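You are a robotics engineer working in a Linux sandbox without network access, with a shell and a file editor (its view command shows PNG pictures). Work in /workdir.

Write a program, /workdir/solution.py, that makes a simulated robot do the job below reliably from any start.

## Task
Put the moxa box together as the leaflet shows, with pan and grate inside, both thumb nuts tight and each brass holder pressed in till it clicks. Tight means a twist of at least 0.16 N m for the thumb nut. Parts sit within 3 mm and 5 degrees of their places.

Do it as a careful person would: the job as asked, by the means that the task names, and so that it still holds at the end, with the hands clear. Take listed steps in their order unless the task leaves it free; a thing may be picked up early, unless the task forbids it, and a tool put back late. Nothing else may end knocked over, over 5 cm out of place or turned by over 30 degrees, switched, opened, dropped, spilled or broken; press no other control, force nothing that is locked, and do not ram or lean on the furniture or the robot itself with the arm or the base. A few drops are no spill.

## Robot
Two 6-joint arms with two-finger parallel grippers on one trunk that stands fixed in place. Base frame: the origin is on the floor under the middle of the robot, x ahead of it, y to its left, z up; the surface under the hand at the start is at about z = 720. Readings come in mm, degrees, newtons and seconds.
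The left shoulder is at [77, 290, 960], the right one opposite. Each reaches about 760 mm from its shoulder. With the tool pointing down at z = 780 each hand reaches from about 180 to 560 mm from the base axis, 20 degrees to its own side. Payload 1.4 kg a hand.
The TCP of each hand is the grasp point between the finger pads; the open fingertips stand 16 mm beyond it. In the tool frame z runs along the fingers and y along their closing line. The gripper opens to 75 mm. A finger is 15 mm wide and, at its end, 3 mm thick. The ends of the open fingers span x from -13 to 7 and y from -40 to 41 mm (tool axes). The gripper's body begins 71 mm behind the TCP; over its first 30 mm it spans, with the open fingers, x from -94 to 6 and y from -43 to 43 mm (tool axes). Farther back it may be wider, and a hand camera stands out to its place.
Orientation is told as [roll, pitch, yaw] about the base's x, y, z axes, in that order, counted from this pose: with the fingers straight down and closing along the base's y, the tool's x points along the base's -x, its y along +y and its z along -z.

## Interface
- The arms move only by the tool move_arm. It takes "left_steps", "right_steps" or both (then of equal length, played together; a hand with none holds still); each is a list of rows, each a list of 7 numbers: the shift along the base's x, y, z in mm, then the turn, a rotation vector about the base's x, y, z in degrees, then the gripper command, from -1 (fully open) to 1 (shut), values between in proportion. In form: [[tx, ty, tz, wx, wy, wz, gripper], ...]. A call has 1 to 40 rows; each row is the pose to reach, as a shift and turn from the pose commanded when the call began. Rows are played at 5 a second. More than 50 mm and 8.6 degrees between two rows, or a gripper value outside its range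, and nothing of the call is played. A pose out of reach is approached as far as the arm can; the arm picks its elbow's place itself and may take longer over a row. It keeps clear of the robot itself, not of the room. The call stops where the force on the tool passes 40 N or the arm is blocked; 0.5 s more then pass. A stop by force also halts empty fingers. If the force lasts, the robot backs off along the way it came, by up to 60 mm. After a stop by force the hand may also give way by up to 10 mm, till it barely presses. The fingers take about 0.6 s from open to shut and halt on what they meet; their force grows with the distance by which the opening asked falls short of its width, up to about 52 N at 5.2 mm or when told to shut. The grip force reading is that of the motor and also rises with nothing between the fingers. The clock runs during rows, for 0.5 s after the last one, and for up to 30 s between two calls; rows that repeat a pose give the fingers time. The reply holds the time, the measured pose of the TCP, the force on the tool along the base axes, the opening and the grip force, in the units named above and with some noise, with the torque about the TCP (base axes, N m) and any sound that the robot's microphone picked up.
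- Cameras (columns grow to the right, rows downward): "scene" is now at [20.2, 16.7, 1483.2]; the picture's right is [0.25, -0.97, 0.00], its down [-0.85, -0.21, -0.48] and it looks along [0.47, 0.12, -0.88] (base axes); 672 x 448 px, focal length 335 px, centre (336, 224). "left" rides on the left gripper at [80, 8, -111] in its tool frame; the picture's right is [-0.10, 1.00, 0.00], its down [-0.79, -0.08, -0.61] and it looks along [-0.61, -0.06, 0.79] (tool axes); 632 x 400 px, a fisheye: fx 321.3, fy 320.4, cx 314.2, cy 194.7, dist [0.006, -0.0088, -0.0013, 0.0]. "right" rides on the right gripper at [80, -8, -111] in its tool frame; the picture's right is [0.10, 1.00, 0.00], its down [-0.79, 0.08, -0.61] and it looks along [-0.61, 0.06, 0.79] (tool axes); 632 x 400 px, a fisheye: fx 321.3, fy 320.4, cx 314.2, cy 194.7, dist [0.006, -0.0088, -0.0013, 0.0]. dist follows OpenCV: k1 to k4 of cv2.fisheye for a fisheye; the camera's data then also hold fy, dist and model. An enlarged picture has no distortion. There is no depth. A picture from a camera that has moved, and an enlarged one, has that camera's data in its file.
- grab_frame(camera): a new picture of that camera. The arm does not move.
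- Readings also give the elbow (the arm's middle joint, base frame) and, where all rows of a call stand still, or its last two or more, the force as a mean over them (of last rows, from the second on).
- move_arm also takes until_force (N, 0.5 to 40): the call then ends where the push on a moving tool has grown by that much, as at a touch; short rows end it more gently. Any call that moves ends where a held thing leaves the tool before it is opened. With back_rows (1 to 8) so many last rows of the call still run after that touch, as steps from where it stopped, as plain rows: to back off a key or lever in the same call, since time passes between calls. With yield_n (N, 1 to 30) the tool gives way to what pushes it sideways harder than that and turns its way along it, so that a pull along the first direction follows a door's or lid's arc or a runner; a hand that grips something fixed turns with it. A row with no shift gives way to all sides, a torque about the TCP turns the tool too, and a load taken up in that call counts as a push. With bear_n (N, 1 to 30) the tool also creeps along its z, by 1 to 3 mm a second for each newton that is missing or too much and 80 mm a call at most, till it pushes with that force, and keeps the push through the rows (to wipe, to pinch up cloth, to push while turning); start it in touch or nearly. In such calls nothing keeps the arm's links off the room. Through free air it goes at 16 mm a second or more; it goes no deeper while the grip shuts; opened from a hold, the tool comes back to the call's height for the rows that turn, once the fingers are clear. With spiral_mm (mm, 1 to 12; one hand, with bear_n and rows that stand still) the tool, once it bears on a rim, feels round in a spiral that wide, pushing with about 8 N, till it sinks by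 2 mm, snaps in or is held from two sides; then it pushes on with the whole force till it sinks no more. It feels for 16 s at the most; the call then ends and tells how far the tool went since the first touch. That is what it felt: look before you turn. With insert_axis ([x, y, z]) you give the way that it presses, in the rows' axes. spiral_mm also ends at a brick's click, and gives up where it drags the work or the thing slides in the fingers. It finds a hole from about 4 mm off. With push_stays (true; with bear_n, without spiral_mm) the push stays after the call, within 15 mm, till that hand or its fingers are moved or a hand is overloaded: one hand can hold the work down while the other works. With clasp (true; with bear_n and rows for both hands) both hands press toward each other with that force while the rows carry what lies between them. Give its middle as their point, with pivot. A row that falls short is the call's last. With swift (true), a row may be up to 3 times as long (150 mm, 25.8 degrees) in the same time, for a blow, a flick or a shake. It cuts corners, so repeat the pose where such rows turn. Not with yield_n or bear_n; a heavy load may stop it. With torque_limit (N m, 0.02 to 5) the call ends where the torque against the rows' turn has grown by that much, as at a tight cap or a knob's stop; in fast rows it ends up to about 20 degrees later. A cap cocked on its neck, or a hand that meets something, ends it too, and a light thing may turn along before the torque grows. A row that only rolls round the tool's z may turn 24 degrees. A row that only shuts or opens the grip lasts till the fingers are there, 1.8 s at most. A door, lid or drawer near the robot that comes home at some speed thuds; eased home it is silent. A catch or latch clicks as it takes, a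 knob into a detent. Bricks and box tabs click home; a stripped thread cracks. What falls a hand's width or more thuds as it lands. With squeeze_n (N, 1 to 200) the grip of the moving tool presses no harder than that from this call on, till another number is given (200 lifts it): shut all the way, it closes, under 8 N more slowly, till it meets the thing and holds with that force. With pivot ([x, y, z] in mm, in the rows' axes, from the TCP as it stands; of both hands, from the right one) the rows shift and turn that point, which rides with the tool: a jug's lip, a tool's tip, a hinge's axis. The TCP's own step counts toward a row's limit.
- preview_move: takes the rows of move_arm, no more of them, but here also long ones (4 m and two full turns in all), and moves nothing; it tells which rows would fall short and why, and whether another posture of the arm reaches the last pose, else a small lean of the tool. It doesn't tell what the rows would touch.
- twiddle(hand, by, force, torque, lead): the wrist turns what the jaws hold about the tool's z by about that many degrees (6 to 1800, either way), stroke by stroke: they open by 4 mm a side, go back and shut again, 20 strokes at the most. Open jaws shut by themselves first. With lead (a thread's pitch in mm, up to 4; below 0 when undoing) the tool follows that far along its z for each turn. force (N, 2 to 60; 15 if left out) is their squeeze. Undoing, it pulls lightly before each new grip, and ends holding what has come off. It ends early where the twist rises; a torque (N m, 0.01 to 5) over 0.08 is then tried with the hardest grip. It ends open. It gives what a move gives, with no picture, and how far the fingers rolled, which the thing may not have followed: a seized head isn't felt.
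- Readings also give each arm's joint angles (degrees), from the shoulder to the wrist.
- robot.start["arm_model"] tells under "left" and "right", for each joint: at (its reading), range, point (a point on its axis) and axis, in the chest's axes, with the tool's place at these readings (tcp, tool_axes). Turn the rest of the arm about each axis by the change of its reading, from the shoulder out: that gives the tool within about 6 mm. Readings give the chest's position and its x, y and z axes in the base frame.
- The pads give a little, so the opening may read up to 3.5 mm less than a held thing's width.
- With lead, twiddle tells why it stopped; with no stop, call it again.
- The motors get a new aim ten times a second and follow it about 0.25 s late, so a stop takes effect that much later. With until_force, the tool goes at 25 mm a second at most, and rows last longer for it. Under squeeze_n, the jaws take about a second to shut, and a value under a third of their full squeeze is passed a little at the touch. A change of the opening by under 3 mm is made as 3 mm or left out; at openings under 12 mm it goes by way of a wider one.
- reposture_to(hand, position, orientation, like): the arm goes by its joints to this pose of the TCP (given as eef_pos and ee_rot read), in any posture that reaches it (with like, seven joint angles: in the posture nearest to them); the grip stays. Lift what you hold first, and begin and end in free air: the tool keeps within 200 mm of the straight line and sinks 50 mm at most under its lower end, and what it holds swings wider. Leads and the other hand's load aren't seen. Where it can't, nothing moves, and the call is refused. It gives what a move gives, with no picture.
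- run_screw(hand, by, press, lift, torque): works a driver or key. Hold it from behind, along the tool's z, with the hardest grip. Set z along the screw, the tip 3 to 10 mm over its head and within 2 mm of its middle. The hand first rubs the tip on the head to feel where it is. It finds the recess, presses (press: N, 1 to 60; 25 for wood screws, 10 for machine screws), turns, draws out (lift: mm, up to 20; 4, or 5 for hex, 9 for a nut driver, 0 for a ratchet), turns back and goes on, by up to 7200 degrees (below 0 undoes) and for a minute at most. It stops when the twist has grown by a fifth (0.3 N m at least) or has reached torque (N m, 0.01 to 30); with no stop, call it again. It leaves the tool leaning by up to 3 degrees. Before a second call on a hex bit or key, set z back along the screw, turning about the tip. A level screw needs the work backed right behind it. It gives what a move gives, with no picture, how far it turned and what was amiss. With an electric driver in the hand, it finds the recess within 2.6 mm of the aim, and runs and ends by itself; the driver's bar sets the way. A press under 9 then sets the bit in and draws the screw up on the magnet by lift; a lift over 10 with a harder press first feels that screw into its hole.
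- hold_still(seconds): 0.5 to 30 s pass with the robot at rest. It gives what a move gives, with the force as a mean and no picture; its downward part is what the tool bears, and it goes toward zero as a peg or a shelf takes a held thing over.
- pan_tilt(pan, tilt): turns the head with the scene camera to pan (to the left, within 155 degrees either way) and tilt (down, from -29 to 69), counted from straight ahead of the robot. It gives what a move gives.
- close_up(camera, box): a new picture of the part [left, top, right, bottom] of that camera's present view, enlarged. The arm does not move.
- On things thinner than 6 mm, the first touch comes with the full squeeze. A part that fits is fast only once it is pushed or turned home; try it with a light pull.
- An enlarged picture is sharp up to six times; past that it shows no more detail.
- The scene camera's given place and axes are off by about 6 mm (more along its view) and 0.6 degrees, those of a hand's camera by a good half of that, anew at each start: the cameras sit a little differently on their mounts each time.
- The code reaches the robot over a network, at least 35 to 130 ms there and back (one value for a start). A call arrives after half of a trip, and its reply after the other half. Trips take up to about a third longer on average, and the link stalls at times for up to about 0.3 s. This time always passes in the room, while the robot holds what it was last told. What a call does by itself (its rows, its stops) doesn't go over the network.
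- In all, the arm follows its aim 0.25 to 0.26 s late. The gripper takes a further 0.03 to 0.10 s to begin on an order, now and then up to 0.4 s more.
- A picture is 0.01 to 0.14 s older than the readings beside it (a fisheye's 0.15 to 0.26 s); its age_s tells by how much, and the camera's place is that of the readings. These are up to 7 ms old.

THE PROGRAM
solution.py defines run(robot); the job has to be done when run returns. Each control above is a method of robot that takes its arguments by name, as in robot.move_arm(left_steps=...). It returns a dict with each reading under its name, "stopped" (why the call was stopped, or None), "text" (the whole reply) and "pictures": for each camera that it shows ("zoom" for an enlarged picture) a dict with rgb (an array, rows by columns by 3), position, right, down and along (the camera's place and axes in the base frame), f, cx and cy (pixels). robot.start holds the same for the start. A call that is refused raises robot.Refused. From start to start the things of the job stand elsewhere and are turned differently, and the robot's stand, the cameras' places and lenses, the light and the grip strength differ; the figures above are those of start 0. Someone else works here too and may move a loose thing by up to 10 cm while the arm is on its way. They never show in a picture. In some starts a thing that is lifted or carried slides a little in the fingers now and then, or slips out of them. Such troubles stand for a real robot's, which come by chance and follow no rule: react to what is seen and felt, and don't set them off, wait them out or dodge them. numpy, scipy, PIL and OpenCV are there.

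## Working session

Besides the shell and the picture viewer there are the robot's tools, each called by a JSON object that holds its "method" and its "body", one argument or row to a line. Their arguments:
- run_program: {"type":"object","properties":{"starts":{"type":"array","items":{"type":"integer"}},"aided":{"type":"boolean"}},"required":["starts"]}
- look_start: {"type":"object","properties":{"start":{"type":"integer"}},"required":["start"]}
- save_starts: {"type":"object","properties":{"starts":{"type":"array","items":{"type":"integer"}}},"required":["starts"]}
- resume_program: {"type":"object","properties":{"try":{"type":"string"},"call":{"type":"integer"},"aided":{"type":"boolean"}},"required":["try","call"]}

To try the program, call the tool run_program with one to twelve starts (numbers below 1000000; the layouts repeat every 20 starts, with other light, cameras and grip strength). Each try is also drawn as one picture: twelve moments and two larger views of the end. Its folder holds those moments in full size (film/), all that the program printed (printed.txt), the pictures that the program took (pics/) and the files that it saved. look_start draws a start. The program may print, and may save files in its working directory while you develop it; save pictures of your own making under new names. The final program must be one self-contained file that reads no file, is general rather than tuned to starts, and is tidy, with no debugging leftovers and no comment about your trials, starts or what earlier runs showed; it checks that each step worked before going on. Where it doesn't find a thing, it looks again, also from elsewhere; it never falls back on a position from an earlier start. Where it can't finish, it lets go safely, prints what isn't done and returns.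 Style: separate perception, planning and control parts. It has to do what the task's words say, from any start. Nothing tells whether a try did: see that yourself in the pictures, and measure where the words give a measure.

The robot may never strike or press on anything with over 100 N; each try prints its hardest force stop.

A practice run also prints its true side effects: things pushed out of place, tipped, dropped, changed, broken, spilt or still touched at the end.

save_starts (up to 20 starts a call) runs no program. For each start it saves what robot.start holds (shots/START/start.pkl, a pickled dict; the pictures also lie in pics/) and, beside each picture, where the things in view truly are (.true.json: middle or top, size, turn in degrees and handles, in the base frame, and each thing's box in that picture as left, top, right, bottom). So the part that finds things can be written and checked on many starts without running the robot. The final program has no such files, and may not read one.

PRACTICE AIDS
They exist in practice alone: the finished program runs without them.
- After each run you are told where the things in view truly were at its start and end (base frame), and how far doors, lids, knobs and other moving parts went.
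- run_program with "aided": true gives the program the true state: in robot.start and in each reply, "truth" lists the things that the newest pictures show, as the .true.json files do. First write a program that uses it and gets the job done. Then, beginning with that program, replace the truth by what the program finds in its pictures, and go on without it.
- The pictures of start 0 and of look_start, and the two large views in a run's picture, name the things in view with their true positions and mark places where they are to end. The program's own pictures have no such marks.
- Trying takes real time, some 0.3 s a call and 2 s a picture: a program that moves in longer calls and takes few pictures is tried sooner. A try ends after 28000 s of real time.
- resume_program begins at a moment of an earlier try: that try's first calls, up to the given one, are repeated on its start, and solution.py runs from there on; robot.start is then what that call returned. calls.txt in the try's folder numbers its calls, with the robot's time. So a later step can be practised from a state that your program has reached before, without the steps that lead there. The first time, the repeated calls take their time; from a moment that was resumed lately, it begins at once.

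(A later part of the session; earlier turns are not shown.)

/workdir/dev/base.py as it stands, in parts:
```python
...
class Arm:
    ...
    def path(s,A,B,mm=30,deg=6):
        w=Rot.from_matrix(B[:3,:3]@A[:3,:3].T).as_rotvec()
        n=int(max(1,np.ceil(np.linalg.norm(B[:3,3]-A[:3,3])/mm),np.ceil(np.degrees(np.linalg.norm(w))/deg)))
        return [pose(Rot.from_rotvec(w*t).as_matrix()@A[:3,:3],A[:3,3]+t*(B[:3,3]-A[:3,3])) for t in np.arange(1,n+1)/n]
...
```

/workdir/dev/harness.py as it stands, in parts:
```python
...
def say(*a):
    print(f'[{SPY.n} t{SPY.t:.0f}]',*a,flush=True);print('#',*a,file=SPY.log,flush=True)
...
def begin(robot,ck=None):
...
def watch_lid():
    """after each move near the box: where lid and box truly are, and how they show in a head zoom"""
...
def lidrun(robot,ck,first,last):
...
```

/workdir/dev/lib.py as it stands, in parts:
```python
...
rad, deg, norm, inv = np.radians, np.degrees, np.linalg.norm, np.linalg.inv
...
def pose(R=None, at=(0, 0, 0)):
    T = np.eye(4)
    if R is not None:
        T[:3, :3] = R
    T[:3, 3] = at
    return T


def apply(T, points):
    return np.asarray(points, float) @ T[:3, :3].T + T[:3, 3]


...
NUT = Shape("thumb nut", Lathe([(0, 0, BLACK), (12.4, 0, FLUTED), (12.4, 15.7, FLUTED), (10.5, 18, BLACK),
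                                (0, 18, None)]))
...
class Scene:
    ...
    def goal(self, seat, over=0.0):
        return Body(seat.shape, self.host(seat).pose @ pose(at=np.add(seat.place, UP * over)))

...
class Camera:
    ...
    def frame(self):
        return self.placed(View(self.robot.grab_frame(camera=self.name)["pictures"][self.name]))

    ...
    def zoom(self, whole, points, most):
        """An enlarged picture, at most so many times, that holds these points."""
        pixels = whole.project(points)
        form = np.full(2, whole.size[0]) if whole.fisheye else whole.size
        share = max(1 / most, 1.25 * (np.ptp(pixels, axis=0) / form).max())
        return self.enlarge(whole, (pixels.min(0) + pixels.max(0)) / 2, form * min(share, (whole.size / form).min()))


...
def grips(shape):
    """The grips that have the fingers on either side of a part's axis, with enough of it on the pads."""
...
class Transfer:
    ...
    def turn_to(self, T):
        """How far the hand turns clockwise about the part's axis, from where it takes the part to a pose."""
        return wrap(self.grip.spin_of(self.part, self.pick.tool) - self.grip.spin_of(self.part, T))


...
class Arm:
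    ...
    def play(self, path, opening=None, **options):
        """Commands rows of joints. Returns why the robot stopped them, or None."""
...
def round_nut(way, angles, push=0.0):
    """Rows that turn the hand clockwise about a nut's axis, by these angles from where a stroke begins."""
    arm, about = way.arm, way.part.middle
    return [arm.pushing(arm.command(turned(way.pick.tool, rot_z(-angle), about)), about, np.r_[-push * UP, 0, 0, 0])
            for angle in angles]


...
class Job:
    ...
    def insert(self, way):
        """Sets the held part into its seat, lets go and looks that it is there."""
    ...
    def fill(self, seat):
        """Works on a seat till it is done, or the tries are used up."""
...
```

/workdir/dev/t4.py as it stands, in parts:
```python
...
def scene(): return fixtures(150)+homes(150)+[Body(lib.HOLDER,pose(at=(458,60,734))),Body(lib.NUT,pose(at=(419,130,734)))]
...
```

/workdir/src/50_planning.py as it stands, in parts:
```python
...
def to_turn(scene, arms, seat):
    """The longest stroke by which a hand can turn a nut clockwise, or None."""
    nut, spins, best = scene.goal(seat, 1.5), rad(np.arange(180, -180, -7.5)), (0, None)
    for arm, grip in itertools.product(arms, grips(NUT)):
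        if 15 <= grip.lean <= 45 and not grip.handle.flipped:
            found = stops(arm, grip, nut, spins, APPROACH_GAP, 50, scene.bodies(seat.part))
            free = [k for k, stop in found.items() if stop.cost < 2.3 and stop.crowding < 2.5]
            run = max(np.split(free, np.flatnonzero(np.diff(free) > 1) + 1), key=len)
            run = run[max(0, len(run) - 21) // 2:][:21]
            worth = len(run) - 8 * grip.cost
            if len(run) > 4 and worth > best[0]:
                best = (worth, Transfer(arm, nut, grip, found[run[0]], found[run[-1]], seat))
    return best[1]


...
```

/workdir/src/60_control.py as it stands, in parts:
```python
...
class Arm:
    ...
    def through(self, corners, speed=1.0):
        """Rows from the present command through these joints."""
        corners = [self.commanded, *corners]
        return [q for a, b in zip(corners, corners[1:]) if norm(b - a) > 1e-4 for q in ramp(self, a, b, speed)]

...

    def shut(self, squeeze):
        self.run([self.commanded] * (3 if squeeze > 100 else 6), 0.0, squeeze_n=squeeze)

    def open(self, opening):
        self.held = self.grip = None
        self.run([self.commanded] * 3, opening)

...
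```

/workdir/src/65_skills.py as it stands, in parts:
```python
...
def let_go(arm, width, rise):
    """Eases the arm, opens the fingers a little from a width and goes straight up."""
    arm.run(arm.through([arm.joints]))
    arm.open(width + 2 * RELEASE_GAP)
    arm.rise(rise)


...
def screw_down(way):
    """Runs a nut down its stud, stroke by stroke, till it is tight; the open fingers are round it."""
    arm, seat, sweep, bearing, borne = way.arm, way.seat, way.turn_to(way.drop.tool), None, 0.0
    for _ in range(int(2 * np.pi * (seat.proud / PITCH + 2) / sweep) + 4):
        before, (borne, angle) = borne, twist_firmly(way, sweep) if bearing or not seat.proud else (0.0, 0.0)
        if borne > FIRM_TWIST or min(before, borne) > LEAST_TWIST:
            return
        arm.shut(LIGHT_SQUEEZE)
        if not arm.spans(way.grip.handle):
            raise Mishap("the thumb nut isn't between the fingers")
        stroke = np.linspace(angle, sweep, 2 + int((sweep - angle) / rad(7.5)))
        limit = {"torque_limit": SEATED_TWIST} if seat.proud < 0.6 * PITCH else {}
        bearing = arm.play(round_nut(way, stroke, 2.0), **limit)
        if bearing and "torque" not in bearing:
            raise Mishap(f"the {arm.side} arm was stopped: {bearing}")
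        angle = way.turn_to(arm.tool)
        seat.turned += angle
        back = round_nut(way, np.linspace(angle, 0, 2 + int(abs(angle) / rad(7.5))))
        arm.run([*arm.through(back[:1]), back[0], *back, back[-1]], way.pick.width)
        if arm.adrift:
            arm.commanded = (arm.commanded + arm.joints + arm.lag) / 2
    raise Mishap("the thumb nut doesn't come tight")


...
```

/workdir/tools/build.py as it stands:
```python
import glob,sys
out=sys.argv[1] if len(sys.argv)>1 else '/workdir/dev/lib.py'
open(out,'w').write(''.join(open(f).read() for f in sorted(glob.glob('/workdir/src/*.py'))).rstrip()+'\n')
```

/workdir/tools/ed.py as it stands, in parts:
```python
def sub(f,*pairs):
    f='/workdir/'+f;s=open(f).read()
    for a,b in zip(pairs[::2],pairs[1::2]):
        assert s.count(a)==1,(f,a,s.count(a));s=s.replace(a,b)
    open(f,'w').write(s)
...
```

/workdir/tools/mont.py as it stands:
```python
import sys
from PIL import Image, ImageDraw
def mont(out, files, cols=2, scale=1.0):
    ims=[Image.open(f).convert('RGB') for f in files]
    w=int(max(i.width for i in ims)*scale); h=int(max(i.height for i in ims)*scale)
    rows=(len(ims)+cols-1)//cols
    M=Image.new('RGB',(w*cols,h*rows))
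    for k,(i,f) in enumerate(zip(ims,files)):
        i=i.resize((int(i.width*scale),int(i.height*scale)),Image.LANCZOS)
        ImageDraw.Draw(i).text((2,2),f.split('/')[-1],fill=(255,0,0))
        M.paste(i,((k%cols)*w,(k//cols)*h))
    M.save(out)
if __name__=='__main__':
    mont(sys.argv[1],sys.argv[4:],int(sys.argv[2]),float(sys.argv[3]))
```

```bash
cd /workdir && python3 - <<'EOF'
import sys; sys.path.insert(0,'tools')
from ed import *
sub('src/60_control.py','''    def shut(self, squeeze):''','''    def ease(self):
        """Takes the strain out of the arm, so that nothing springs away when the fingers open."""
        self.run(self.through([self.joints]))

    def shut(self, squeeze):''')
sub('src/65_skills.py','''    arm.run(arm.through([arm.joints]))
    arm.open(''','''    arm.ease()
    arm.open(''','''        seat.turned += angle
''','''        seat.turned += angle
        arm.ease()
''')
EOF
cat tools/ed.py; python3 tools/build.py; cat > solution.py <<'EOF'
import sys; sys.path.insert(0,'/workdir/dev'); import harness as H
def run(robot): H.lidrun(robot,'038_start300/ck_113_2.pkl',3,5)
EOF
```

```text
def sub(f,*pairs):
    f='/workdir/'+f;s=open(f).read()
    for a,b in zip(pairs[::2],pairs[1::2]):
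        assert s.count(a)==1,(f,a,s.count(a));s=s.replace(a,b)
    open(f,'w').write(s)
def cut(f,start,end,new):
    f='/workdir/'+f;s=open(f).read();assert s.count(start)==1,(start,s.count(start));a=s.index(start);b=s.index(end,a+1) if end else len(s)
    open(f,'w').write(s[:a]+new+s[b:])
```

{"method": "resume_program", "body": {
  "try": "038_start300",
  "call": 113,
  "aided": true
}}

```text
start 300: the program ran to its end; ended at 859 s after 422 calls; force stops 0; side effects: none; picture: runs/041_start300/film.png
truly, at the start (base frame, mm): ash pan middle [388.0, 340.0, 743.0], turned -90.0 degrees; ember grate middle [393.0, 500.0, 743.0], turned -90.0 degrees; moxa box lid middle [543.0, 400.0, 752.0], turned -90.0 degrees; moxa stick middle [478.0, -55.0, 779.0], turned -90.0 degrees; moxa stick middle [478.0, -118.0, 779.0], turned -90.0 degrees; moxa stick middle [478.0, -181.0, 779.0], turned -90.0 degrees; moxa stick middle [478.0, -244.0, 779.0], turned -90.0 degrees; thumb nut middle [419.0, 130.0, 743.0], turned -149.0 degrees; thumb nut middle [319.0, 183.0, 732.0], turned 91.0 degrees; brass holder middle [591.0, -44.0, 750.0], turned -35.0 degrees; brass holder middle [458.0, 60.0, 750.0], turned -62.0 degrees; brass holder middle [299.0, -14.0, 734.0], turned -72.0 degrees; brass holder middle [358.0, -338.0, 736.0], turned 113.0 degrees; moxa box work board middle [488.0, 150.0, 736.0], turned -90.0 degrees; moxa box middle [568.0, 150.0, 775.0], turned -90.0 degrees
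truly, at the end (base frame, mm): ash pan middle [567.0, 149.0, 751.0], turned -90.0 degrees; ember grate middle [568.0, 150.0, 771.0], turned -90.0 degrees; moxa box lid middle [566.0, 152.0, 812.0], turned -90.0 degrees; moxa stick middle [478.0, -55.0, 779.0], turned -90.0 degrees; moxa stick middle [478.0, -118.0, 779.0], turned -90.0 degrees; moxa stick middle [478.0, -181.0, 779.0], turned -90.0 degrees; moxa stick middle [478.0, -244.0, 779.0], turned -90.0 degrees; thumb nut middle [567.0, 71.0, 813.0], turned 175.0 degrees; thumb nut middle [568.0, 229.0, 813.0], turned -38.0 degrees; brass holder middle [591.0, -44.0, 750.0], turned -35.0 degrees; brass holder middle [458.0, 60.0, 750.0], turned -62.0 degrees; brass holder middle [299.0, -14.0, 734.0], turned -72.0 degrees; brass holder middle [358.0, -338.0, 736.0], turned 113.0 degrees
w -90.0
[346 t847] LID [-2.  2.] -0.17 m0.76 lid [ -2.   2. 812.] t0 yaw -90.0 nut [ -1. -79. 813.] t0 nut [  0.  79. 813.] t0 box [ -1.   0. 775.] t0 yaw -90.0
[347 t849] LID [-2.  2.] -0.24 m0.75 lid [ -2.   2. 812.] t0 yaw -90.0 nut [ -1. -79. 813.] t0 nut [  0.  79. 813.] t0 box [  0.   0. 775.] t0 yaw -90.0
[347 t849] firm True 12 0.36
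[348 t850] LID [-2.  2.] -0.2 m0.73 lid [ -2.   2. 812.] t0 yaw -90.0 nut [ -1. -79. 813.] t0 nut [  0.  79. 813.] t0 box [ -1.   0. 775.] t0 yaw -90.0
[349 t852] LID [-1.9  2. ] -0.2 m0.74 lid [ -2.   2. 812.] t0 yaw -90.0 nut [ -1. -79. 813.] t0 nut [  0.  79. 813.] t0 box [  0.   0. 775.] t0 yaw -90.0
[350 t854] LID [-1.9  2.1] -0.21 m0.85 lid [ -2.   2. 812.] t0 yaw -90.0 nut [ -1. -79. 813.] t0 nut [  0.  79. 813.] t0 box [  0.   0. 775.] t0 yaw -90.0
[351 t854] pose True rest [ 0.8 -0.9  0.4] [0.11 0.28 0.29]
[352 t854] seated thumb nut OK m0.80 n84 moved [ 1.8 -0.6  0.2] [0.3 0.2 0. ] err[ 1.8 -0.6  0.2] tilt 0.4/0 yaw -90.0/-38.0
[353 t859] FILLED thumb nut
[353 t859] CHECKPOINT 4
[353 t859] RESULT [1, 1, 1, 1, 1, 0, 0, 0, 0, 0, 0, 0, 0]
```

```bash
cd /workdir && cat > dev/lidlog.sh <<'EOF'
#!/bin/bash
# lidlog.sh RUNDIR FROM TO
awk -v a=$2 -v b=$3 '/^[0-9]+ t/{p=($1>=a&&$1<=b); if(p){l=$0; sub(/ t[0-9.]* left/,"",l); sub(/\] \[[^]]*\] F/,"] F",l); sub(/M \[[^]]*\]/,"",l)};next} p&&/^# LID/{print l,$0;p=0}' /workdir/runs/$1/calls.log | sed 's/ yaw -90.0//g; s/ t0//g; s/  */ /g; s/nut.*//; s/squeeze_n//' | cut -c1-150
EOF
chmod +x dev/lidlog.sh; dev/lidlog.sh 041_start300 141 182
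```

```text
141 7 {} [564.0, 63.7, 829.3] F [0.3, 0.4, 0.2] w 36.8 0.1 # LID [0.6 1.2] 0.34 m0.20 lid [ 1. 1. 812.] 
142 6 {'': 17} [563.3, 63.8, 827.2] F [0.4, 0.8, 1.1] w 23.8 14.2 # LID [0.7 1.1] 0.26 m0.22 lid [ 1. 1. 812.] 
143 19 {} [566.8, 79.5, 824.7] F [-3.3, 0.8, 1.1] w 23.8 14.0 # LID [0.8 1.3] 0.2 m0.70 lid [ 1. 1. 812.] 
144 2 {} [566.9, 79.0, 825.9] F [1.5, 0.8, 0.8] w 23.8 13.8 # LID [0.8 1.3] 0.2 m0.70 lid [ 1. 1. 812.] 
145 22 {} [563.6, 64.8, 825.1] F [-2.6, 2.6, 0.0] w 36.9 0.1 # LID [0. 1.6] 0.34 m0.21 lid [ 0. 1. 812.] 
146 6 {'': 17} [564.5, 64.2, 826.6] F [1.1, -0.9, 0.8] w 24.1 14.8 # LID [0.3 1.9] -0.19 m0.21 lid [ 0. 1. 812.] 
147 19 {} [566.5, 77.2, 824.3] F [-2.2, -0.4, 0.2] w 24.1 14.7 # LID [-0. 1.9] -0.1 m0.69 lid [ 0. 1. 812.] 
148 2 {} [566.1, 76.5, 824.8] F [-2.6, -0.4, 0.3] w 24.1 15.0 # LID [0. 1.9] -0.11 m0.69 lid [ 0. 1. 812.] 
149 22 {} [564.1, 64.2, 828.0] F [-0.2, 0.7, -0.5] w 37.0 0.1 # LID [-0.6 1.9] 0.12 m0.21 lid [ 0. 1. 812.] 
150 6 {'': 17} [563.7, 64.1, 827.1] F [-0.3, 0.7, 0.5] w 24.4 15.2 # LID [-0.5 1.9] 0.18 m0.21 lid [ 0. 1. 812.] 
151 19 {} [566.3, 78.1, 824.4] F [-4.2, -0.4, 1.3] w 24.3 15.3 # LID [-0.2 1.8] -0.14 m0.70 lid [ 0. 1. 812.] 
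152 2 {} [566.8, 77.6, 826.0] F [4.4, -0.1, 0.4] w 24.3 15.0 # LID [-0.3 1.8] -0.15 m0.70 lid [ 0. 1. 812.] 
153 22 {} [564.0, 65.0, 827.4] F [-0.9, 0.8, -0.3] w 36.3 0.1 # LID [-0.9 1.8] -0.02 m0.23 lid [ -1. 1. 812.] 
154 6 {'': 17} [564.3, 64.1, 824.9] F [-0.5, 1.0, 0.3] w 24.1 15.0 # LID [-1. 1.8] -0.02 m0.21 lid [ -1. 1. 812.] 
155 19 {} [566.1, 76.7, 822.7] F [-3.1, -0.3, 0.1] w 24.1 15.5 # LID [-0.8 1.9] -0.2 m0.69 lid [ -1. 1. 812.] 
156 2 {} [566.5, 76.5, 823.3] F [0.4, 0.0, 0.6] w 24.1 15.3 # LID [-0.8 1.9] -0.19 m0.69 lid [ -1. 1. 812.] 
157 23 {} [563.4, 64.9, 827.5] F [-1.4, 0.6, -0.3] w 36.1 0.1 # LID [-1.4 1.8] 0.03 m0.22 lid [ -1. 1. 812.] 
158 6 {'': 17} [563.5, 63.7, 824.1] F [-1.0, 1.5, -0.7] w 24.1 14.1 # LID [-1.4 1.8] 0.02 m0.20 lid [ -1. 1. 812.] 
159 19 {} [566.3, 78.1, 822.7] F [2.0, -0.7, 3.4] w 24.0 14.9 # LID [-1.2 1.9] -0.28 m0.69 lid [ -1. 1. 812.] 
160 2 {} [566.1, 77.2, 822.6] F [-1.7, 0.1, -0.3] w 24.0 15.1 # LID [-1.2 1.9] -0.28 m0.70 lid [ -1. 1. 812.] 
161 23 {} [564.4, 65.3, 827.9] F [3.2, -2.9, -0.6] w 37.0 0.0 # LID [-1.7 1.9] -0.16 m0.22 lid [ -1. 1. 812.] 
162 6 {'': 17} [564.6, 64.6, 826.0] F [0.5, -0.4, 1.5] w 24.0 13.9 # LID [-1.6 1.7] -0.27 m0.21 lid [ -1. 1. 812.] 
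163 19 {} [565.6, 76.1, 823.6] F [-3.9, -0.7, 1.4] w 24.0 14.2 # LID [-1.5 2.1] -0.29 m0.70 lid [ -1. 1. 812.] 
164 2 {} [565.9, 75.7, 824.2] F [-1.2, 0.2, -0.2] w 23.8 14.1 # LID [-1.5 2. ] -0.29 m0.70 lid [ -1. 1. 812.] 
165 23 {} [563.7, 65.1, 826.9] F [-1.3, 1.0, 0.3] w 36.9 0.1 # LID [-1.9 1.8] -0.22 m0.23 lid [ -2. 1. 812.] 
166 6 {'': 17} [564.5, 64.6, 825.7] F [0.8, -1.0, 0.4] w 23.8 13.6 # LID [-1.9 1.7] -0.33 m0.22 lid [ -2. 1. 812.] 
167 19 {} [566.3, 76.7, 823.7] F [-0.4, -0.6, -0.1] w 23.8 13.8 # LID [-1.9 2. ] -0.26 m0.69 lid [ -2. 1. 812.] 
168 2 {} [566.0, 75.5, 824.5] F [2.0, 0.2, 0.2] w 24.0 13.8 # LID [-1.8 1.9] -0.26 m0.69 lid [ -2. 1. 812.] 
169 22 {} [563.4, 64.4, 827.2] F [-2.5, 2.6, -1.1] w 37.0 0.1 # LID [-1.9 1.8] -0.28 m0.22 lid [ -2. 1. 812.] 
170 6 {'': 17} [563.7, 64.3, 826.7] F [1.0, 0.6, -0.1] w 24.1 16.0 # LID [-1.9 1.9] -0.37 m0.22 lid [ -2. 2. 812.] 
171 19 {} [566.3, 77.8, 824.6] F [1.4, -1.1, 1.2] w 24.1 15.7 # LID [-1.9 2. ] -0.28 m0.70 lid [ -2. 2. 812.] 
172 2 {} [566.4, 77.1, 825.8] F [4.2, -0.6, -0.1] w 24.1 15.0 # LID [-1.8 2. ] -0.28 m0.70 lid [ -2. 2. 812.] 
173 22 {} [563.8, 65.1, 827.6] F [-1.0, 0.5, -1.1] w 37.0 0.1 # LID [-2. 2.] -0.14 m0.22 lid [ -2. 2. 812.] 
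174 6 {'': 17} [563.7, 64.1, 828.1] F [-0.4, 1.5, 0.2] w 24.3 14.2 # LID [-2. 2.] -0.21 m0.22 lid [ -2. 2. 812.] 
175 19 {} [566.2, 77.7, 826.4] F [1.8, 0.2, 4.3] w 24.3 14.5 # LID [-1.9 2. ] -0.29 m0.70 lid [ -2. 2. 812.] 
176 2 {} [565.7, 76.5, 826.5] F [-5.1, 0.4, -0.1] w 24.3 14.0 # LID [-1.8 2. ] -0.3 m0.71 lid [ -2. 2. 812.] 
177 22 {} [563.8, 65.2, 827.4] F [-1.3, 0.1, 0.4] w 36.3 0.2 # LID [-2.3 2.1] 0.23 m0.22 lid [ -2. 2. 812.] 
178 6 {'': 17} [564.8, 65.0, 828.1] F [-1.0, 1.2, 0.4] w 24.3 14.7 # LID [-1.9 2. ] -0.24 m0.22 lid [ -2. 2. 812.] 
179 19 {} [566.0, 76.9, 825.9] F [-3.2, 0.1, 1.8] w 24.3 14.3 # LID [-1.8 2. ] -0.28 m0.70 lid [ -2. 2. 812.] 
180 2 {} [566.4, 76.1, 826.5] F [-2.0, 0.5, 0.4] w 24.3 14.8 # LID [-1.9 2. ] -0.28 m0.69 lid [ -2. 2. 812.] 
181 22 {} [563.7, 64.4, 827.8] F [-1.4, 0.8, 0.9] w 36.3 0.0 # LID [-2. 2.] -0.08 m0.22 lid [ -2. 2. 812.] 
182 6 {'': 17} [564.0, 64.3, 826.9] F [1.4, -0.6, 1.4] w 24.1 15.1 # LID [-2. 1.9] -0.23 m0.22 lid [ -2. 2. 812.] 
```

```bash
cd /workdir && cat > solution.py <<'EOF'
import sys; sys.path.insert(0,'/workdir/dev'); import harness as H
from harness import *
class Done(Exception): pass
def run(robot):
    job,_=H.begin(robot,'038_start300/ck_113_2.pkl')
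    def sd(way):
        H.watch_lid()
        arm,sweep=way.arm,way.turn_to(way.drop.tool)
        def tips(): say('tips',(apply(arm.tool,[(7,0,16),(-5,0,16)])[:,2].min()-job.scene.box.pose[2,3]-70).round(1))
        for k in range(4):
            say('shut');arm.shut(17);tips()
            say('stroke');arm.play(round_nut(way,np.linspace(0,sweep,19),2.0));tips()
            if k==0: arm.camera.zoom(arm.camera.frame(),way.part.skin,3)
            back=round_nut(way,np.linspace(sweep,0,19))
            say('open');arm.run([back[0]]*3,way.pick.width);tips()
            if k==0: arm.camera.zoom(arm.camera.frame(),way.part.skin,3)
            if k%2:
                say('shut again');arm.shut(17);say('open again');arm.run([back[0]]*3,way.pick.width)
            say('back and forth open');arm.run([*back,*back[::-1]]);tips()
            say('back');arm.run([*back,back[-1]]);tips()
            if k==0: arm.camera.zoom(arm.camera.frame(),way.part.skin,3)
        raise Done
    lib.screw_down=sd
    try: job.fill(job.scene.seats[3])
    except Done: pass
    print(' '*1400)
EOF
```

```text
(no output)
```

{"method": "resume_program", "body": {
  "try": "038_start300",
  "call": 113,
  "aided": true
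}}

```text
start 300: the program ran to its end; ended at 322 s after 83 calls; force stops 0; side effects: none; picture: runs/042_start300/film.png
truly, at the start (base frame, mm): ash pan middle [388.0, 340.0, 743.0], turned -90.0 degrees; ember grate middle [393.0, 500.0, 743.0], turned -90.0 degrees; moxa box lid middle [543.0, 400.0, 752.0], turned -90.0 degrees; moxa stick middle [478.0, -55.0, 779.0], turned -90.0 degrees; moxa stick middle [478.0, -118.0, 779.0], turned -90.0 degrees; moxa stick middle [478.0, -181.0, 779.0], turned -90.0 degrees; moxa stick middle [478.0, -244.0, 779.0], turned -90.0 degrees; thumb nut middle [419.0, 130.0, 743.0], turned -149.0 degrees; thumb nut middle [319.0, 183.0, 732.0], turned 91.0 degrees; brass holder middle [591.0, -44.0, 750.0], turned -35.0 degrees; brass holder middle [458.0, 60.0, 750.0], turned -62.0 degrees; brass holder middle [299.0, -14.0, 734.0], turned -72.0 degrees; brass holder middle [358.0, -338.0, 736.0], turned 113.0 degrees; moxa box work board middle [488.0, 150.0, 736.0], turned -90.0 degrees; moxa box middle [568.0, 150.0, 775.0], turned -90.0 degrees
truly, at the end (base frame, mm): ash pan middle [567.0, 149.0, 751.0], turned -90.0 degrees; ember grate middle [568.0, 149.0, 771.0], turned -90.0 degrees; moxa box lid middle [569.0, 151.0, 812.0], turned -90.0 degrees; moxa stick middle [478.0, -55.0, 779.0], turned -90.0 degrees; moxa stick middle [478.0, -118.0, 779.0], turned -90.0 degrees; moxa stick middle [478.0, -181.0, 779.0], turned -90.0 degrees; moxa stick middle [478.0, -244.0, 779.0], turned -90.0 degrees; thumb nut middle [567.0, 71.0, 818.0], turned 45.0 degrees; thumb nut middle [319.0, 183.0, 732.0], turned 91.0 degrees; brass holder middle [591.0, -44.0, 750.0], turned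 -35.0 degrees; brass holder middle [458.0, 60.0, 750.0], turned -62.0 degrees; brass holder middle [299.0, -14.0, 734.0], turned -72.0 degrees; brass holder middle [358.0, -338.0, 736.0], turned 113.0 degrees; moxa box middle [568.0, 150.0, 775.0], turned -90.0 degrees; moxa box work board middle [488.0, 150.0, 736.0], turned -90.0 degrees; moxa box leaflet middle [894.0, 160.0, 853.0], turned -92.0 degrees
4 m0.21 lid [  0.   1. 812.] t0 yaw -90.0 nut [ -1. -79. 818.] t0 box [  0.   0. 775.] t0 yaw -90.0
[164 t298] tips 2.4
[164 t298] stroke
[165 t303] LID [0.4 1.5] -0.23 m0.70 lid [  0.   1. 812.] t0 yaw -90.0 nut [ -1. -79. 818.] t0 box [  0.   0. 775.] t0 yaw -90.0
[165 t303] tips 0.9
[165 t303] open
[166 t304] LID [0.3 1.5] -0.23 m0.69 lid [  0.   1. 812.] t0 yaw -90.0 nut [ -1. -79. 818.] t0 box [  0.   0. 775.] t0 yaw -90.0
[166 t304] tips 1.5
[166 t304] shut again
[167 t307] LID [0.2 1.5] -0.23 m0.69 lid [  0.   1. 812.] t0 yaw -90.0 nut [ -1. -79. 818.] t0 box [  0.   0. 775.] t0 yaw -90.0
[167 t307] open again
[168 t309] LID [0.3 1.5] -0.23 m0.69 lid [  0.   1. 812.] t0 yaw -90.0 nut [ -1. -79. 818.] t0 box [  0.   0. 775.] t0 yaw -90.0
[168 t309] back and forth open
[169 t317] LID [0.7 1.4] -0.15 m0.68 lid [  1.   1. 812.] t0 yaw -90.0 nut [ -1. -79. 818.] t0 box [  0.   0. 775.] t0 yaw -90.0
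[169 t317] tips 4.3
[169 t317] back
[170 t322] LID [0.4 1.5] -0.26 m0.21 lid [  1.   1. 812.] t0 yaw -90.0 nut [ -1. -79. 818.] t0 box [  0.   0. 775.] t0 yaw -90.0
[170 t322] tips 3.6
```

```bash
cd /workdir && awk '/shut/{p=1} p' runs/042_start300/printed.txt | sed 's/ yaw -90.0//g; s/ t0//g; s/  */ /g; s/^\[[^]]*\]//' | cut -c1-100 | awk '/LID|tips/{printf "%s",$0;next}{printf "\n%s",$0}'; ls runs/042_start300/pics | tail -60 | tr '\n' ' '
```

```text
 shut LID [0.7 1.1] 0.32 m0.23 lid [ 1. 1. 812.] nut [ 0. -79. 819.] box [ 0. 0. 775.] tips 1.6
 stroke LID [0.8 1.1] 0.28 m0.70 lid [ 1. 1. 812.] nut [ 0. -79. 819.] box [ 0. 0. 775.] tips 0.1
 open LID [0.7 1.1] 0.25 m0.70 lid [ 1. 1. 812.] nut [ 0. -79. 819.] box [ 0. 0. 775.] tips 1.3
 back and forth open LID [1. 1.5] 0.14 m0.70 lid [ 1. 1. 812.] nut [ 0. -79. 819.] box [ 0. 0. 775.] tips 3.4
 back LID [0.8 1.5] 0.0 m0.21 lid [ 1. 1. 812.] nut [ 0. -79. 819.] box [ 0. 0. 775.] tips 1.3
 shut LID [0.5 1.4] 0.23 m0.20 lid [ 1. 1. 812.] nut [ 0. -79. 819.] box [ 0. 0. 775.] tips 3.4
 stroke LID [0.7 1.6] 0.05 m0.70 lid [ 1. 1. 812.] nut [ 0. -79. 818.] box [ 0. 0. 775.] tips 1.4
 open LID [0.6 1.6] 0.04 m0.70 lid [ 1. 1. 812.] nut [ 0. -79. 818.] box [ 0. 0. 775.] tips 2.6
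 shut again LID [0.4 1.5] -0.18 m0.69 lid [ 1. 1. 812.] nut [ -1. -79. 818.] box [ 0. 0. 775.]
 open again LID [0.3 1.5] -0.17 m0.69 lid [ 1. 1. 812.] nut [ -1. -79. 818.] box [ 0. 0. 775.]
 back and forth open LID [0.7 1.4] -0.13 m0.69 lid [ 1. 1. 812.] nut [ -1. -79. 818.] box [ 0. 0. 775.] tips 4.3
 back LID [0.1 1.4] -0.16 m0.21 lid [ 0. 1. 812.] nut [ -1. -79. 818.] box [ 0. 0. 775.] tips 3.8
 shut LID [0.1 1.4] -0.32 m0.21 lid [ 0. 1. 812.] nut [ -1. -79. 818.] box [ 0. 0. 775.] tips 3.5
 stroke LID [0.3 1.5] -0.27 m0.69 lid [ 0. 1. 812.] nut [ -1. -79. 818.] box [ 0. 0. 775.] tips 2.1
 open LID [0.2 1.5] -0.26 m0.69 lid [ 0. 1. 812.] nut [ -1. -79. 818.] box [ 0. 0. 775.] tips 1.2
 back and forth open LID [0.7 1.4] -0.15 m0.69 lid [ 1. 1. 812.] nut [ -1. -79. 818.] box [ 0. 0. 775.] tips 3.6
 back LID [0.3 1.4] -0.2 m0.21 lid [ 0. 1. 812.] nut [ -1. -79. 818.] box [ 0. 0. 775.] tips 3.1
 shut LID [0.1 1.4] 0.04 m0.21 lid [ 0. 1. 812.] nut [ -1. -79. 818.] box [ 0. 0. 775.] tips 2.4
 stroke LID [0.4 1.5] -0.23 m0.70 lid [ 0. 1. 812.] nut [ -1. -79. 818.] box [ 0. 0. 775.] tips 0.9
 open LID [0.3 1.5] -0.23 m0.69 lid [ 0. 1. 812.] nut [ -1. -79. 818.] box [ 0. 0. 775.] tips 1.5
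 shut again LID [0.2 1.5] -0.23 m0.69 lid [ 0. 1. 812.] nut [ -1. -79. 818.] box [ 0. 0. 775.]
 open again LID [0.3 1.5] -0.23 m0.69 lid [ 0. 1. 812.] nut [ -1. -79. 818.] box [ 0. 0. 775.]
 back and forth open LID [0.7 1.4] -0.15 m0.68 lid [ 1. 1. 812.] nut [ -1. -79. 818.] box [ 0. 0. 775.] tips 4.3
 back LID [0.4 1.5] -0.26 m0.21 lid [ 1. 1. 812.] nut [ -1. -79. 818.] box [ 0. 0. 775.] tips 3.6
 174_zoom.json 174_zoom.png 176_zoom.json 176_zoom.png 177_left.json 177_left.png 178_zoom.json 178_zoom.png 180_zoom.json 180_zoom.png 181_left.json 181_left.png 182_zoom.json 182_zoom.png 185_zoom.json 185_zoom.png 187_zoom.json 187_zoom.png 188_left.json 188_left.png 189_zoom.json 189_zoom.png 191_zoom.json 191_zoom.png 193_zoom.json 193_zoom.png 196_zoom.json 196_zoom.png 198_zoom.json 198_zoom.png 200_zoom.json 200_zoom.png 202_zoom.json 202_zoom.png 205_zoom.json 205_zoom.png 207_zoom.json 207_zoom.png 209_zoom.json 209_zoom.png 211_zoom.json 211_zoom.png 214_zoom.json 214_zoom.png 216_zoom.json 216_zoom.png 218_zoom.json 218_zoom.png 220_zoom.json 220_zoom.png 222_zoom.json 222_zoom.png 225_zoom.json 225_zoom.png 227_zoom.json 227_zoom.png 229_zoom.json 229_zoom.png 231_zoom.json 231_zoom.png 
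```

```bash
cd /workdir && grep -h TURN runs/03[78]*/printed.txt | awk '{print $9,$12,$NF}' | sort | uniq -c; cd dev; python3 -c "
from util import *
for g in grips(NUT):
    if 15<=g.lean<=45 and not g.handle.flipped:
        T=inv(g.hold);print(g.lean,round(g.cost,2),apply(T,[(7,0,16),(-5,0,16)])[:,2].min().round(1),end=' | ')
"; cd ..; python3 tools/mont.py v/x1.png 3 0.7 runs/042_start300/pics/178_zoom.png runs/042_start300/pics/182_zoom.png runs/042_start300/pics/189_zoom.png
```

```text
      1 t0 az30 112
      2 t0 az37 120
      6 t0 az37 128
      2 t0 az38 120
      3 t0 az38 128
      3 t0 az45 135
      1 t0 az52 135
      1 t0 az52 142
      8 t0 az67 150
      8 t0 az68 150
      2 t0 az75 150
      1 t0 az75 97
      1 t0 az82 105
15 0.18 3.5 | 15 0.72 8.0 | 20 0.12 3.5 | 20 0.66 8.0 | 25 0.12 3.5 | 25 0.66 8.0 | 30 0.18 3.5 | 30 0.72 8.0 | 35 0.18 3.5 | 35 0.72 8.0 | 40 0.24 3.5 | 40 0.78 8.0 | 45 0.24 3.5 | 45 0.78 8.0 | 15 0.12 3.5 | 15 0.66 8.0 | 20 0.12 3.5 | 20 0.66 8.0 | 25 0.12 3.5 | 25 0.66 8.0 | 30 0.18 3.5 | 30 0.72 8.0 | 35 0.24 3.5 | 35 0.78 8.0 | 40 0.36 3.5 | 40 0.9 8.0 | 45 0.42 3.5 | 45 0.96 8.0 | 
```

View /workdir/v/x1.png

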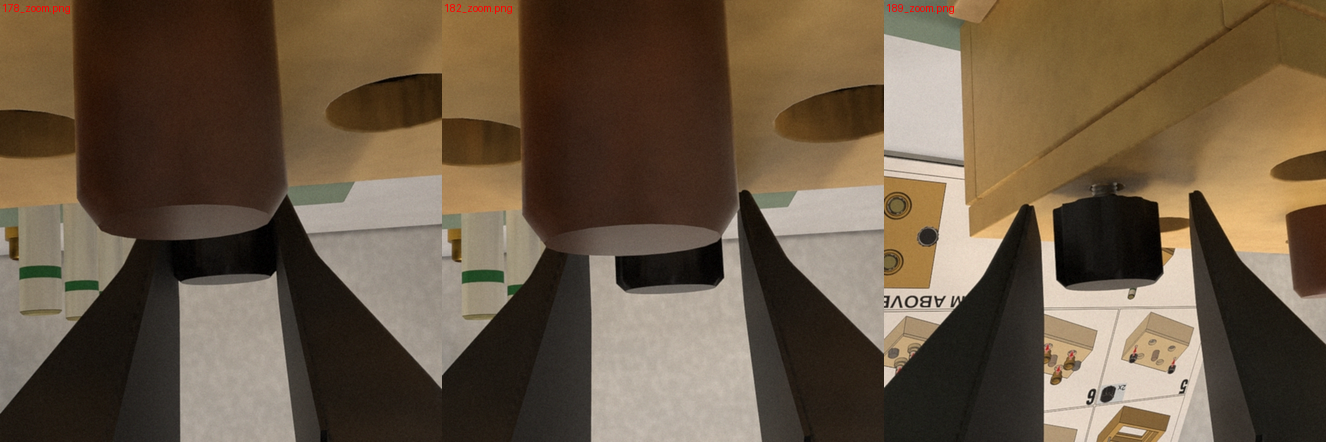

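```bash
cd /workdir && python3 - <<'EOF'
import sys; sys.path.insert(0,'tools')
from ed import *
sub('src/60_control.py','''    def ease(self):
        """Takes the strain out of the arm, so that nothing springs away when the fingers open."""
        self.run(self.through([self.joints]))

''','')
sub('src/65_skills.py','''    arm.ease()
    arm.open(''','''    arm.run(arm.through([arm.joints]))
    arm.open(''','''        seat.turned += angle
        arm.ease()
''','''        seat.turned += angle
''')
sub('src/50_planning.py','''    nut, spins, best = scene.goal(seat, 1.5), rad(np.arange(180, -180, -7.5)), (0, None)
''','''    nut = scene.goal(seat, 3.5)         # so high that the fingertips don't brush the lid
    spins, best = rad(np.arange(180, -180, -7.5)), (0, None)
''','if 15 <= grip.lean <= 45 and not grip.handle.flipped:','if 15 <= grip.lean <= 45 and grip.cost < 0.5 and not grip.handle.flipped:')
EOF
python3 tools/build.py; cat > solution.py <<'EOF'
import sys; sys.path.insert(0,'/workdir/dev'); import harness as H
def run(robot): H.lidrun(robot,'038_start300/ck_113_2.pkl',3,5)
EOF
sed -i "s/print(' '\*1400)/print('.'+' '*1450+'.')/" dev/harness.py
```

```text
(no output)
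```

{"method": "resume_program", "body": {
  "try": "038_start300",
  "call": 113,
  "aided": true
}}

```text
start 300: the program ran to its end; ended at 857 s after 383 calls; force stops 0; side effects: none; picture: runs/043_start300/film.png
truly, at the start (base frame, mm): ash pan middle [388.0, 340.0, 743.0], turned -90.0 degrees; ember grate middle [393.0, 500.0, 743.0], turned -90.0 degrees; moxa box lid middle [543.0, 400.0, 752.0], turned -90.0 degrees; moxa stick middle [478.0, -55.0, 779.0], turned -90.0 degrees; moxa stick middle [478.0, -118.0, 779.0], turned -90.0 degrees; moxa stick middle [478.0, -181.0, 779.0], turned -90.0 degrees; moxa stick middle [478.0, -244.0, 779.0], turned -90.0 degrees; thumb nut middle [419.0, 130.0, 743.0], turned -149.0 degrees; thumb nut middle [319.0, 183.0, 732.0], turned 91.0 degrees; brass holder middle [591.0, -44.0, 750.0], turned -35.0 degrees; brass holder middle [458.0, 60.0, 750.0], turned -62.0 degrees; brass holder middle [299.0, -14.0, 734.0], turned -72.0 degrees; brass holder middle [358.0, -338.0, 736.0], turned 113.0 degrees; moxa box work board middle [488.0, 150.0, 736.0], turned -90.0 degrees; moxa box middle [568.0, 150.0, 775.0], turned -90.0 degrees
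truly, at the end (base frame, mm): ash pan middle [567.0, 150.0, 751.0], turned -91.0 degrees; ember grate middle [568.0, 150.0, 771.0], turned -90.0 degrees; moxa box lid middle [569.0, 151.0, 812.0], turned -91.0 degrees; moxa stick middle [478.0, -55.0, 779.0], turned -90.0 degrees; moxa stick middle [478.0, -118.0, 779.0], turned -90.0 degrees; moxa stick middle [478.0, -181.0, 779.0], turned -90.0 degrees; moxa stick middle [478.0, -244.0, 779.0], turned -90.0 degrees; thumb nut middle [567.0, 71.0, 813.0], turned 180.0 degrees; thumb nut middle [569.0, 229.0, 813.0], turned -39.0 degrees; brass holder middle [591.0, -44.0, 750.0], turned -35.0 degrees; brass holder middle [458.0, 60.0, 750.0], turned -62.0 degrees; brass holder middle [299.0, -14.0, 734.0], turned -72.0 degrees; brass holder middle [358.0, -338.0, 736.0], turned 113.0 degrees
 1. 812.] t0 yaw -91.0 nut [ -1. -79. 813.] t0 nut [  1.  79. 813.] t0 box [  0.   0. 775.] t0 yaw -91.0
[328 t846] LID [1.1 1.9] -0.46 m0.77 lid [  1.   1. 812.] t0 yaw -91.0 nut [ -1. -79. 813.] t0 nut [  1.  79. 813.] t0 box [  0.   0. 775.] t0 yaw -91.0
[328 t846] firm True 36 0.36
[329 t848] LID [1.  1.9] -0.47 m0.76 lid [  1.   1. 812.] t0 yaw -91.0 nut [ -1. -79. 813.] t0 nut [  1.  79. 813.] t0 box [  0.   0. 775.] t0 yaw -91.0
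[330 t849] LID [1.  1.9] -0.46 m0.76 lid [  1.   1. 812.] t0 yaw -91.0 nut [ -1. -79. 813.] t0 nut [  1.  79. 813.] t0 box [  0.   0. 775.] t0 yaw -91.0
[331 t852] LID [1.  1.9] -0.48 m0.84 lid [  1.   1. 812.] t0 yaw -91.0 nut [ -1. -79. 813.] t0 nut [  1.  79. 813.] t0 box [  0.   0. 775.] t0 yaw -91.0
[332 t852] pose True rest [-1.5 -1.   0. ] [ 0.18 -0.34  0.16]
[333 t852] seated thumb nut OK m0.82 n84 moved [ 0.6 -0.2 -0.7] [ 0.9 -0.9 -0. ] err[-0.4 -0.2 -0.7] tilt 1.3/0 yaw -90.0/-39.0
[334 t857] FILLED thumb nut
[334 t857] CHECKPOINT 4
[334 t857] RESULT [1, 1, 1, 1, 1, 0, 0, 0, 0, 0, 0, 0, 0]
.                                                                                                                                                                                                                                                                                                                                                                                                                                                                                                                                                                                                                                                                                                                                                                                                                                                                                                                                                                                                                                                                                                                                                                                                                                                                                                                                                                                                                                                                                                          .
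```

```bash
cd /workdir && grep -E "LID.*m0.[6-9]|firm|TURN|MISHAP" runs/043_start300/printed.txt | sed 's/ yaw -90.0//g; s/ t0//g; s/  */ /g; s/nut \[ *-*[0-9]\. .*//' | cut -c1-100 | awk '/LID/{sub(/.*LID/,"");sub(/m0.*/,"");printf "%s|",$0;next}{print "\n"$0}'
```

```text
 [0.8 1.2] 0.22 | [0.8 1.3] 0.19 | [0.8 1.2] 0.19 | [0.8 1.2] 0.19 | [0.8 1.4] 0.19 | [0.8 1.4] 0.2 | [0.8 1.4] 0.19 | [0.8 1.4] 0.2 | [0.8 1.4] 0.23 |
[137 t217] TURN l mb nut [554. 70.] g0.2 pick az38 ln45 c0.3+0.3 -> seat az-89 ln45 c1.2+0.3 bend33 
 [0.8 1.4] 0.2 | [0.8 1.5] 0.18 | [0.7 1.5] 0.14 | [0.7 1.6] 0.1 | [0.6 1.6] 0.08 | [0.6 1.7] 0.07 | [0.6 1.6] 0.1 | [0.5 1.7] 0.06 | [0.5 1.7] 0.02 | [0.9 1.7] -0.24 | [0.8 1.8] -0.28 | [0.7 1.8] -0.33 | [0.8 1.9] -0.3 | [0.8 1.9] -0.31 | [0.7 1.9] -0.31 | [0.7 1.9] -0.31 | [0.7 1.9] -0.34 |
[198 t460] firm False 15 0.06
 [0.7 1.9] -0.36 |
[210 t487] firm True 24 0.35

[264 t595] TURN l mb nut [553. 228.] g0.1 pick az68 ln20 c1.6+0.4 -> seat az-82 ln20 c1.4+0.4 bend33
 [1.1 1.9] -0.5 | [1. 1.9] -0.49 | [1. 1.9] -0.49 | [1. 1.9] -0.47 | [1.1 1.9] -0.48 | [1. 1.8] -0.5 | [1. 1.9] -0.49 | [1. 1.9] -0.49 | [1.1 1.9] -0.49 | [1. 1.8] -0.5 | [1. 1.8] -0.5 | [1.1 1.9] -0.48 | [1. 1.9] -0.5 | [1. 1.9] -0.5 | [1.1 1.9] -0.49 | [1. 1.9] -0.49 | [1. 1.9] -0.5 | [1.1 1.9] -0.5 | [1. 1.9] -0.52 | [1.1 1.8] -0.5 | [1.1 2. ] -0.49 | [1. 1.8] -0.49 | [1.1 1.9] -0.49 | [1. 1.9] -0.5 | [1. 1.9] -0.5 | [1. 1.9] -0.5 | [1. 1.9] -0.5 | [1. 1.9] -0.51 | [1. 1.9] -0.5 | [1.1 1.9] -0.5 | [1. 1.9] -0.49 | [1. 1.9] -0.5 | [1.1 2. ] -0.49 | [1. 1.9] -0.48 | [1.1 1.9] -0.49 | [1.1 2. ] -0.49 | [1. 1.9] -0.5 | [1. 1.9] -0.49 | [1. 1.9] -0.5 | [1.1 1.9] -0.5 | [1.1 1.9] -0.5 | [1.1 2. ] -0.5 | [1. 1.9] -0.51 | [1. 1.9] -0.49 | [1.1 1.9] -0.5 | [1. 1.9] -0.5 | [1.1 1.9] -0.49 | [1.1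 1.9] -0.5 | [1. 1.8] -0.51 | [0.9 2. ] -0.43 | [1. 2.] -0.43 | [1. 1.9] -0.45 | [1. 1.9] -0.47 | [0.9 1.9] -0.46 | [1. 2.] -0.47 | [0.9 1.9] -0.48 | [1. 1.9] -0.48 | [1. 2.] -0.45 | [1. 1.9] -0.46 | [1. 1.9] -0.47 | [1.1 1.9] -0.49 | [1.1 1.9] -0.46 |
[328 t846] firm True 36 0.36
 [1. 1.9] -0.47 | [1. 1.9] -0.46 | [1. 1.9] -0.48 |
```

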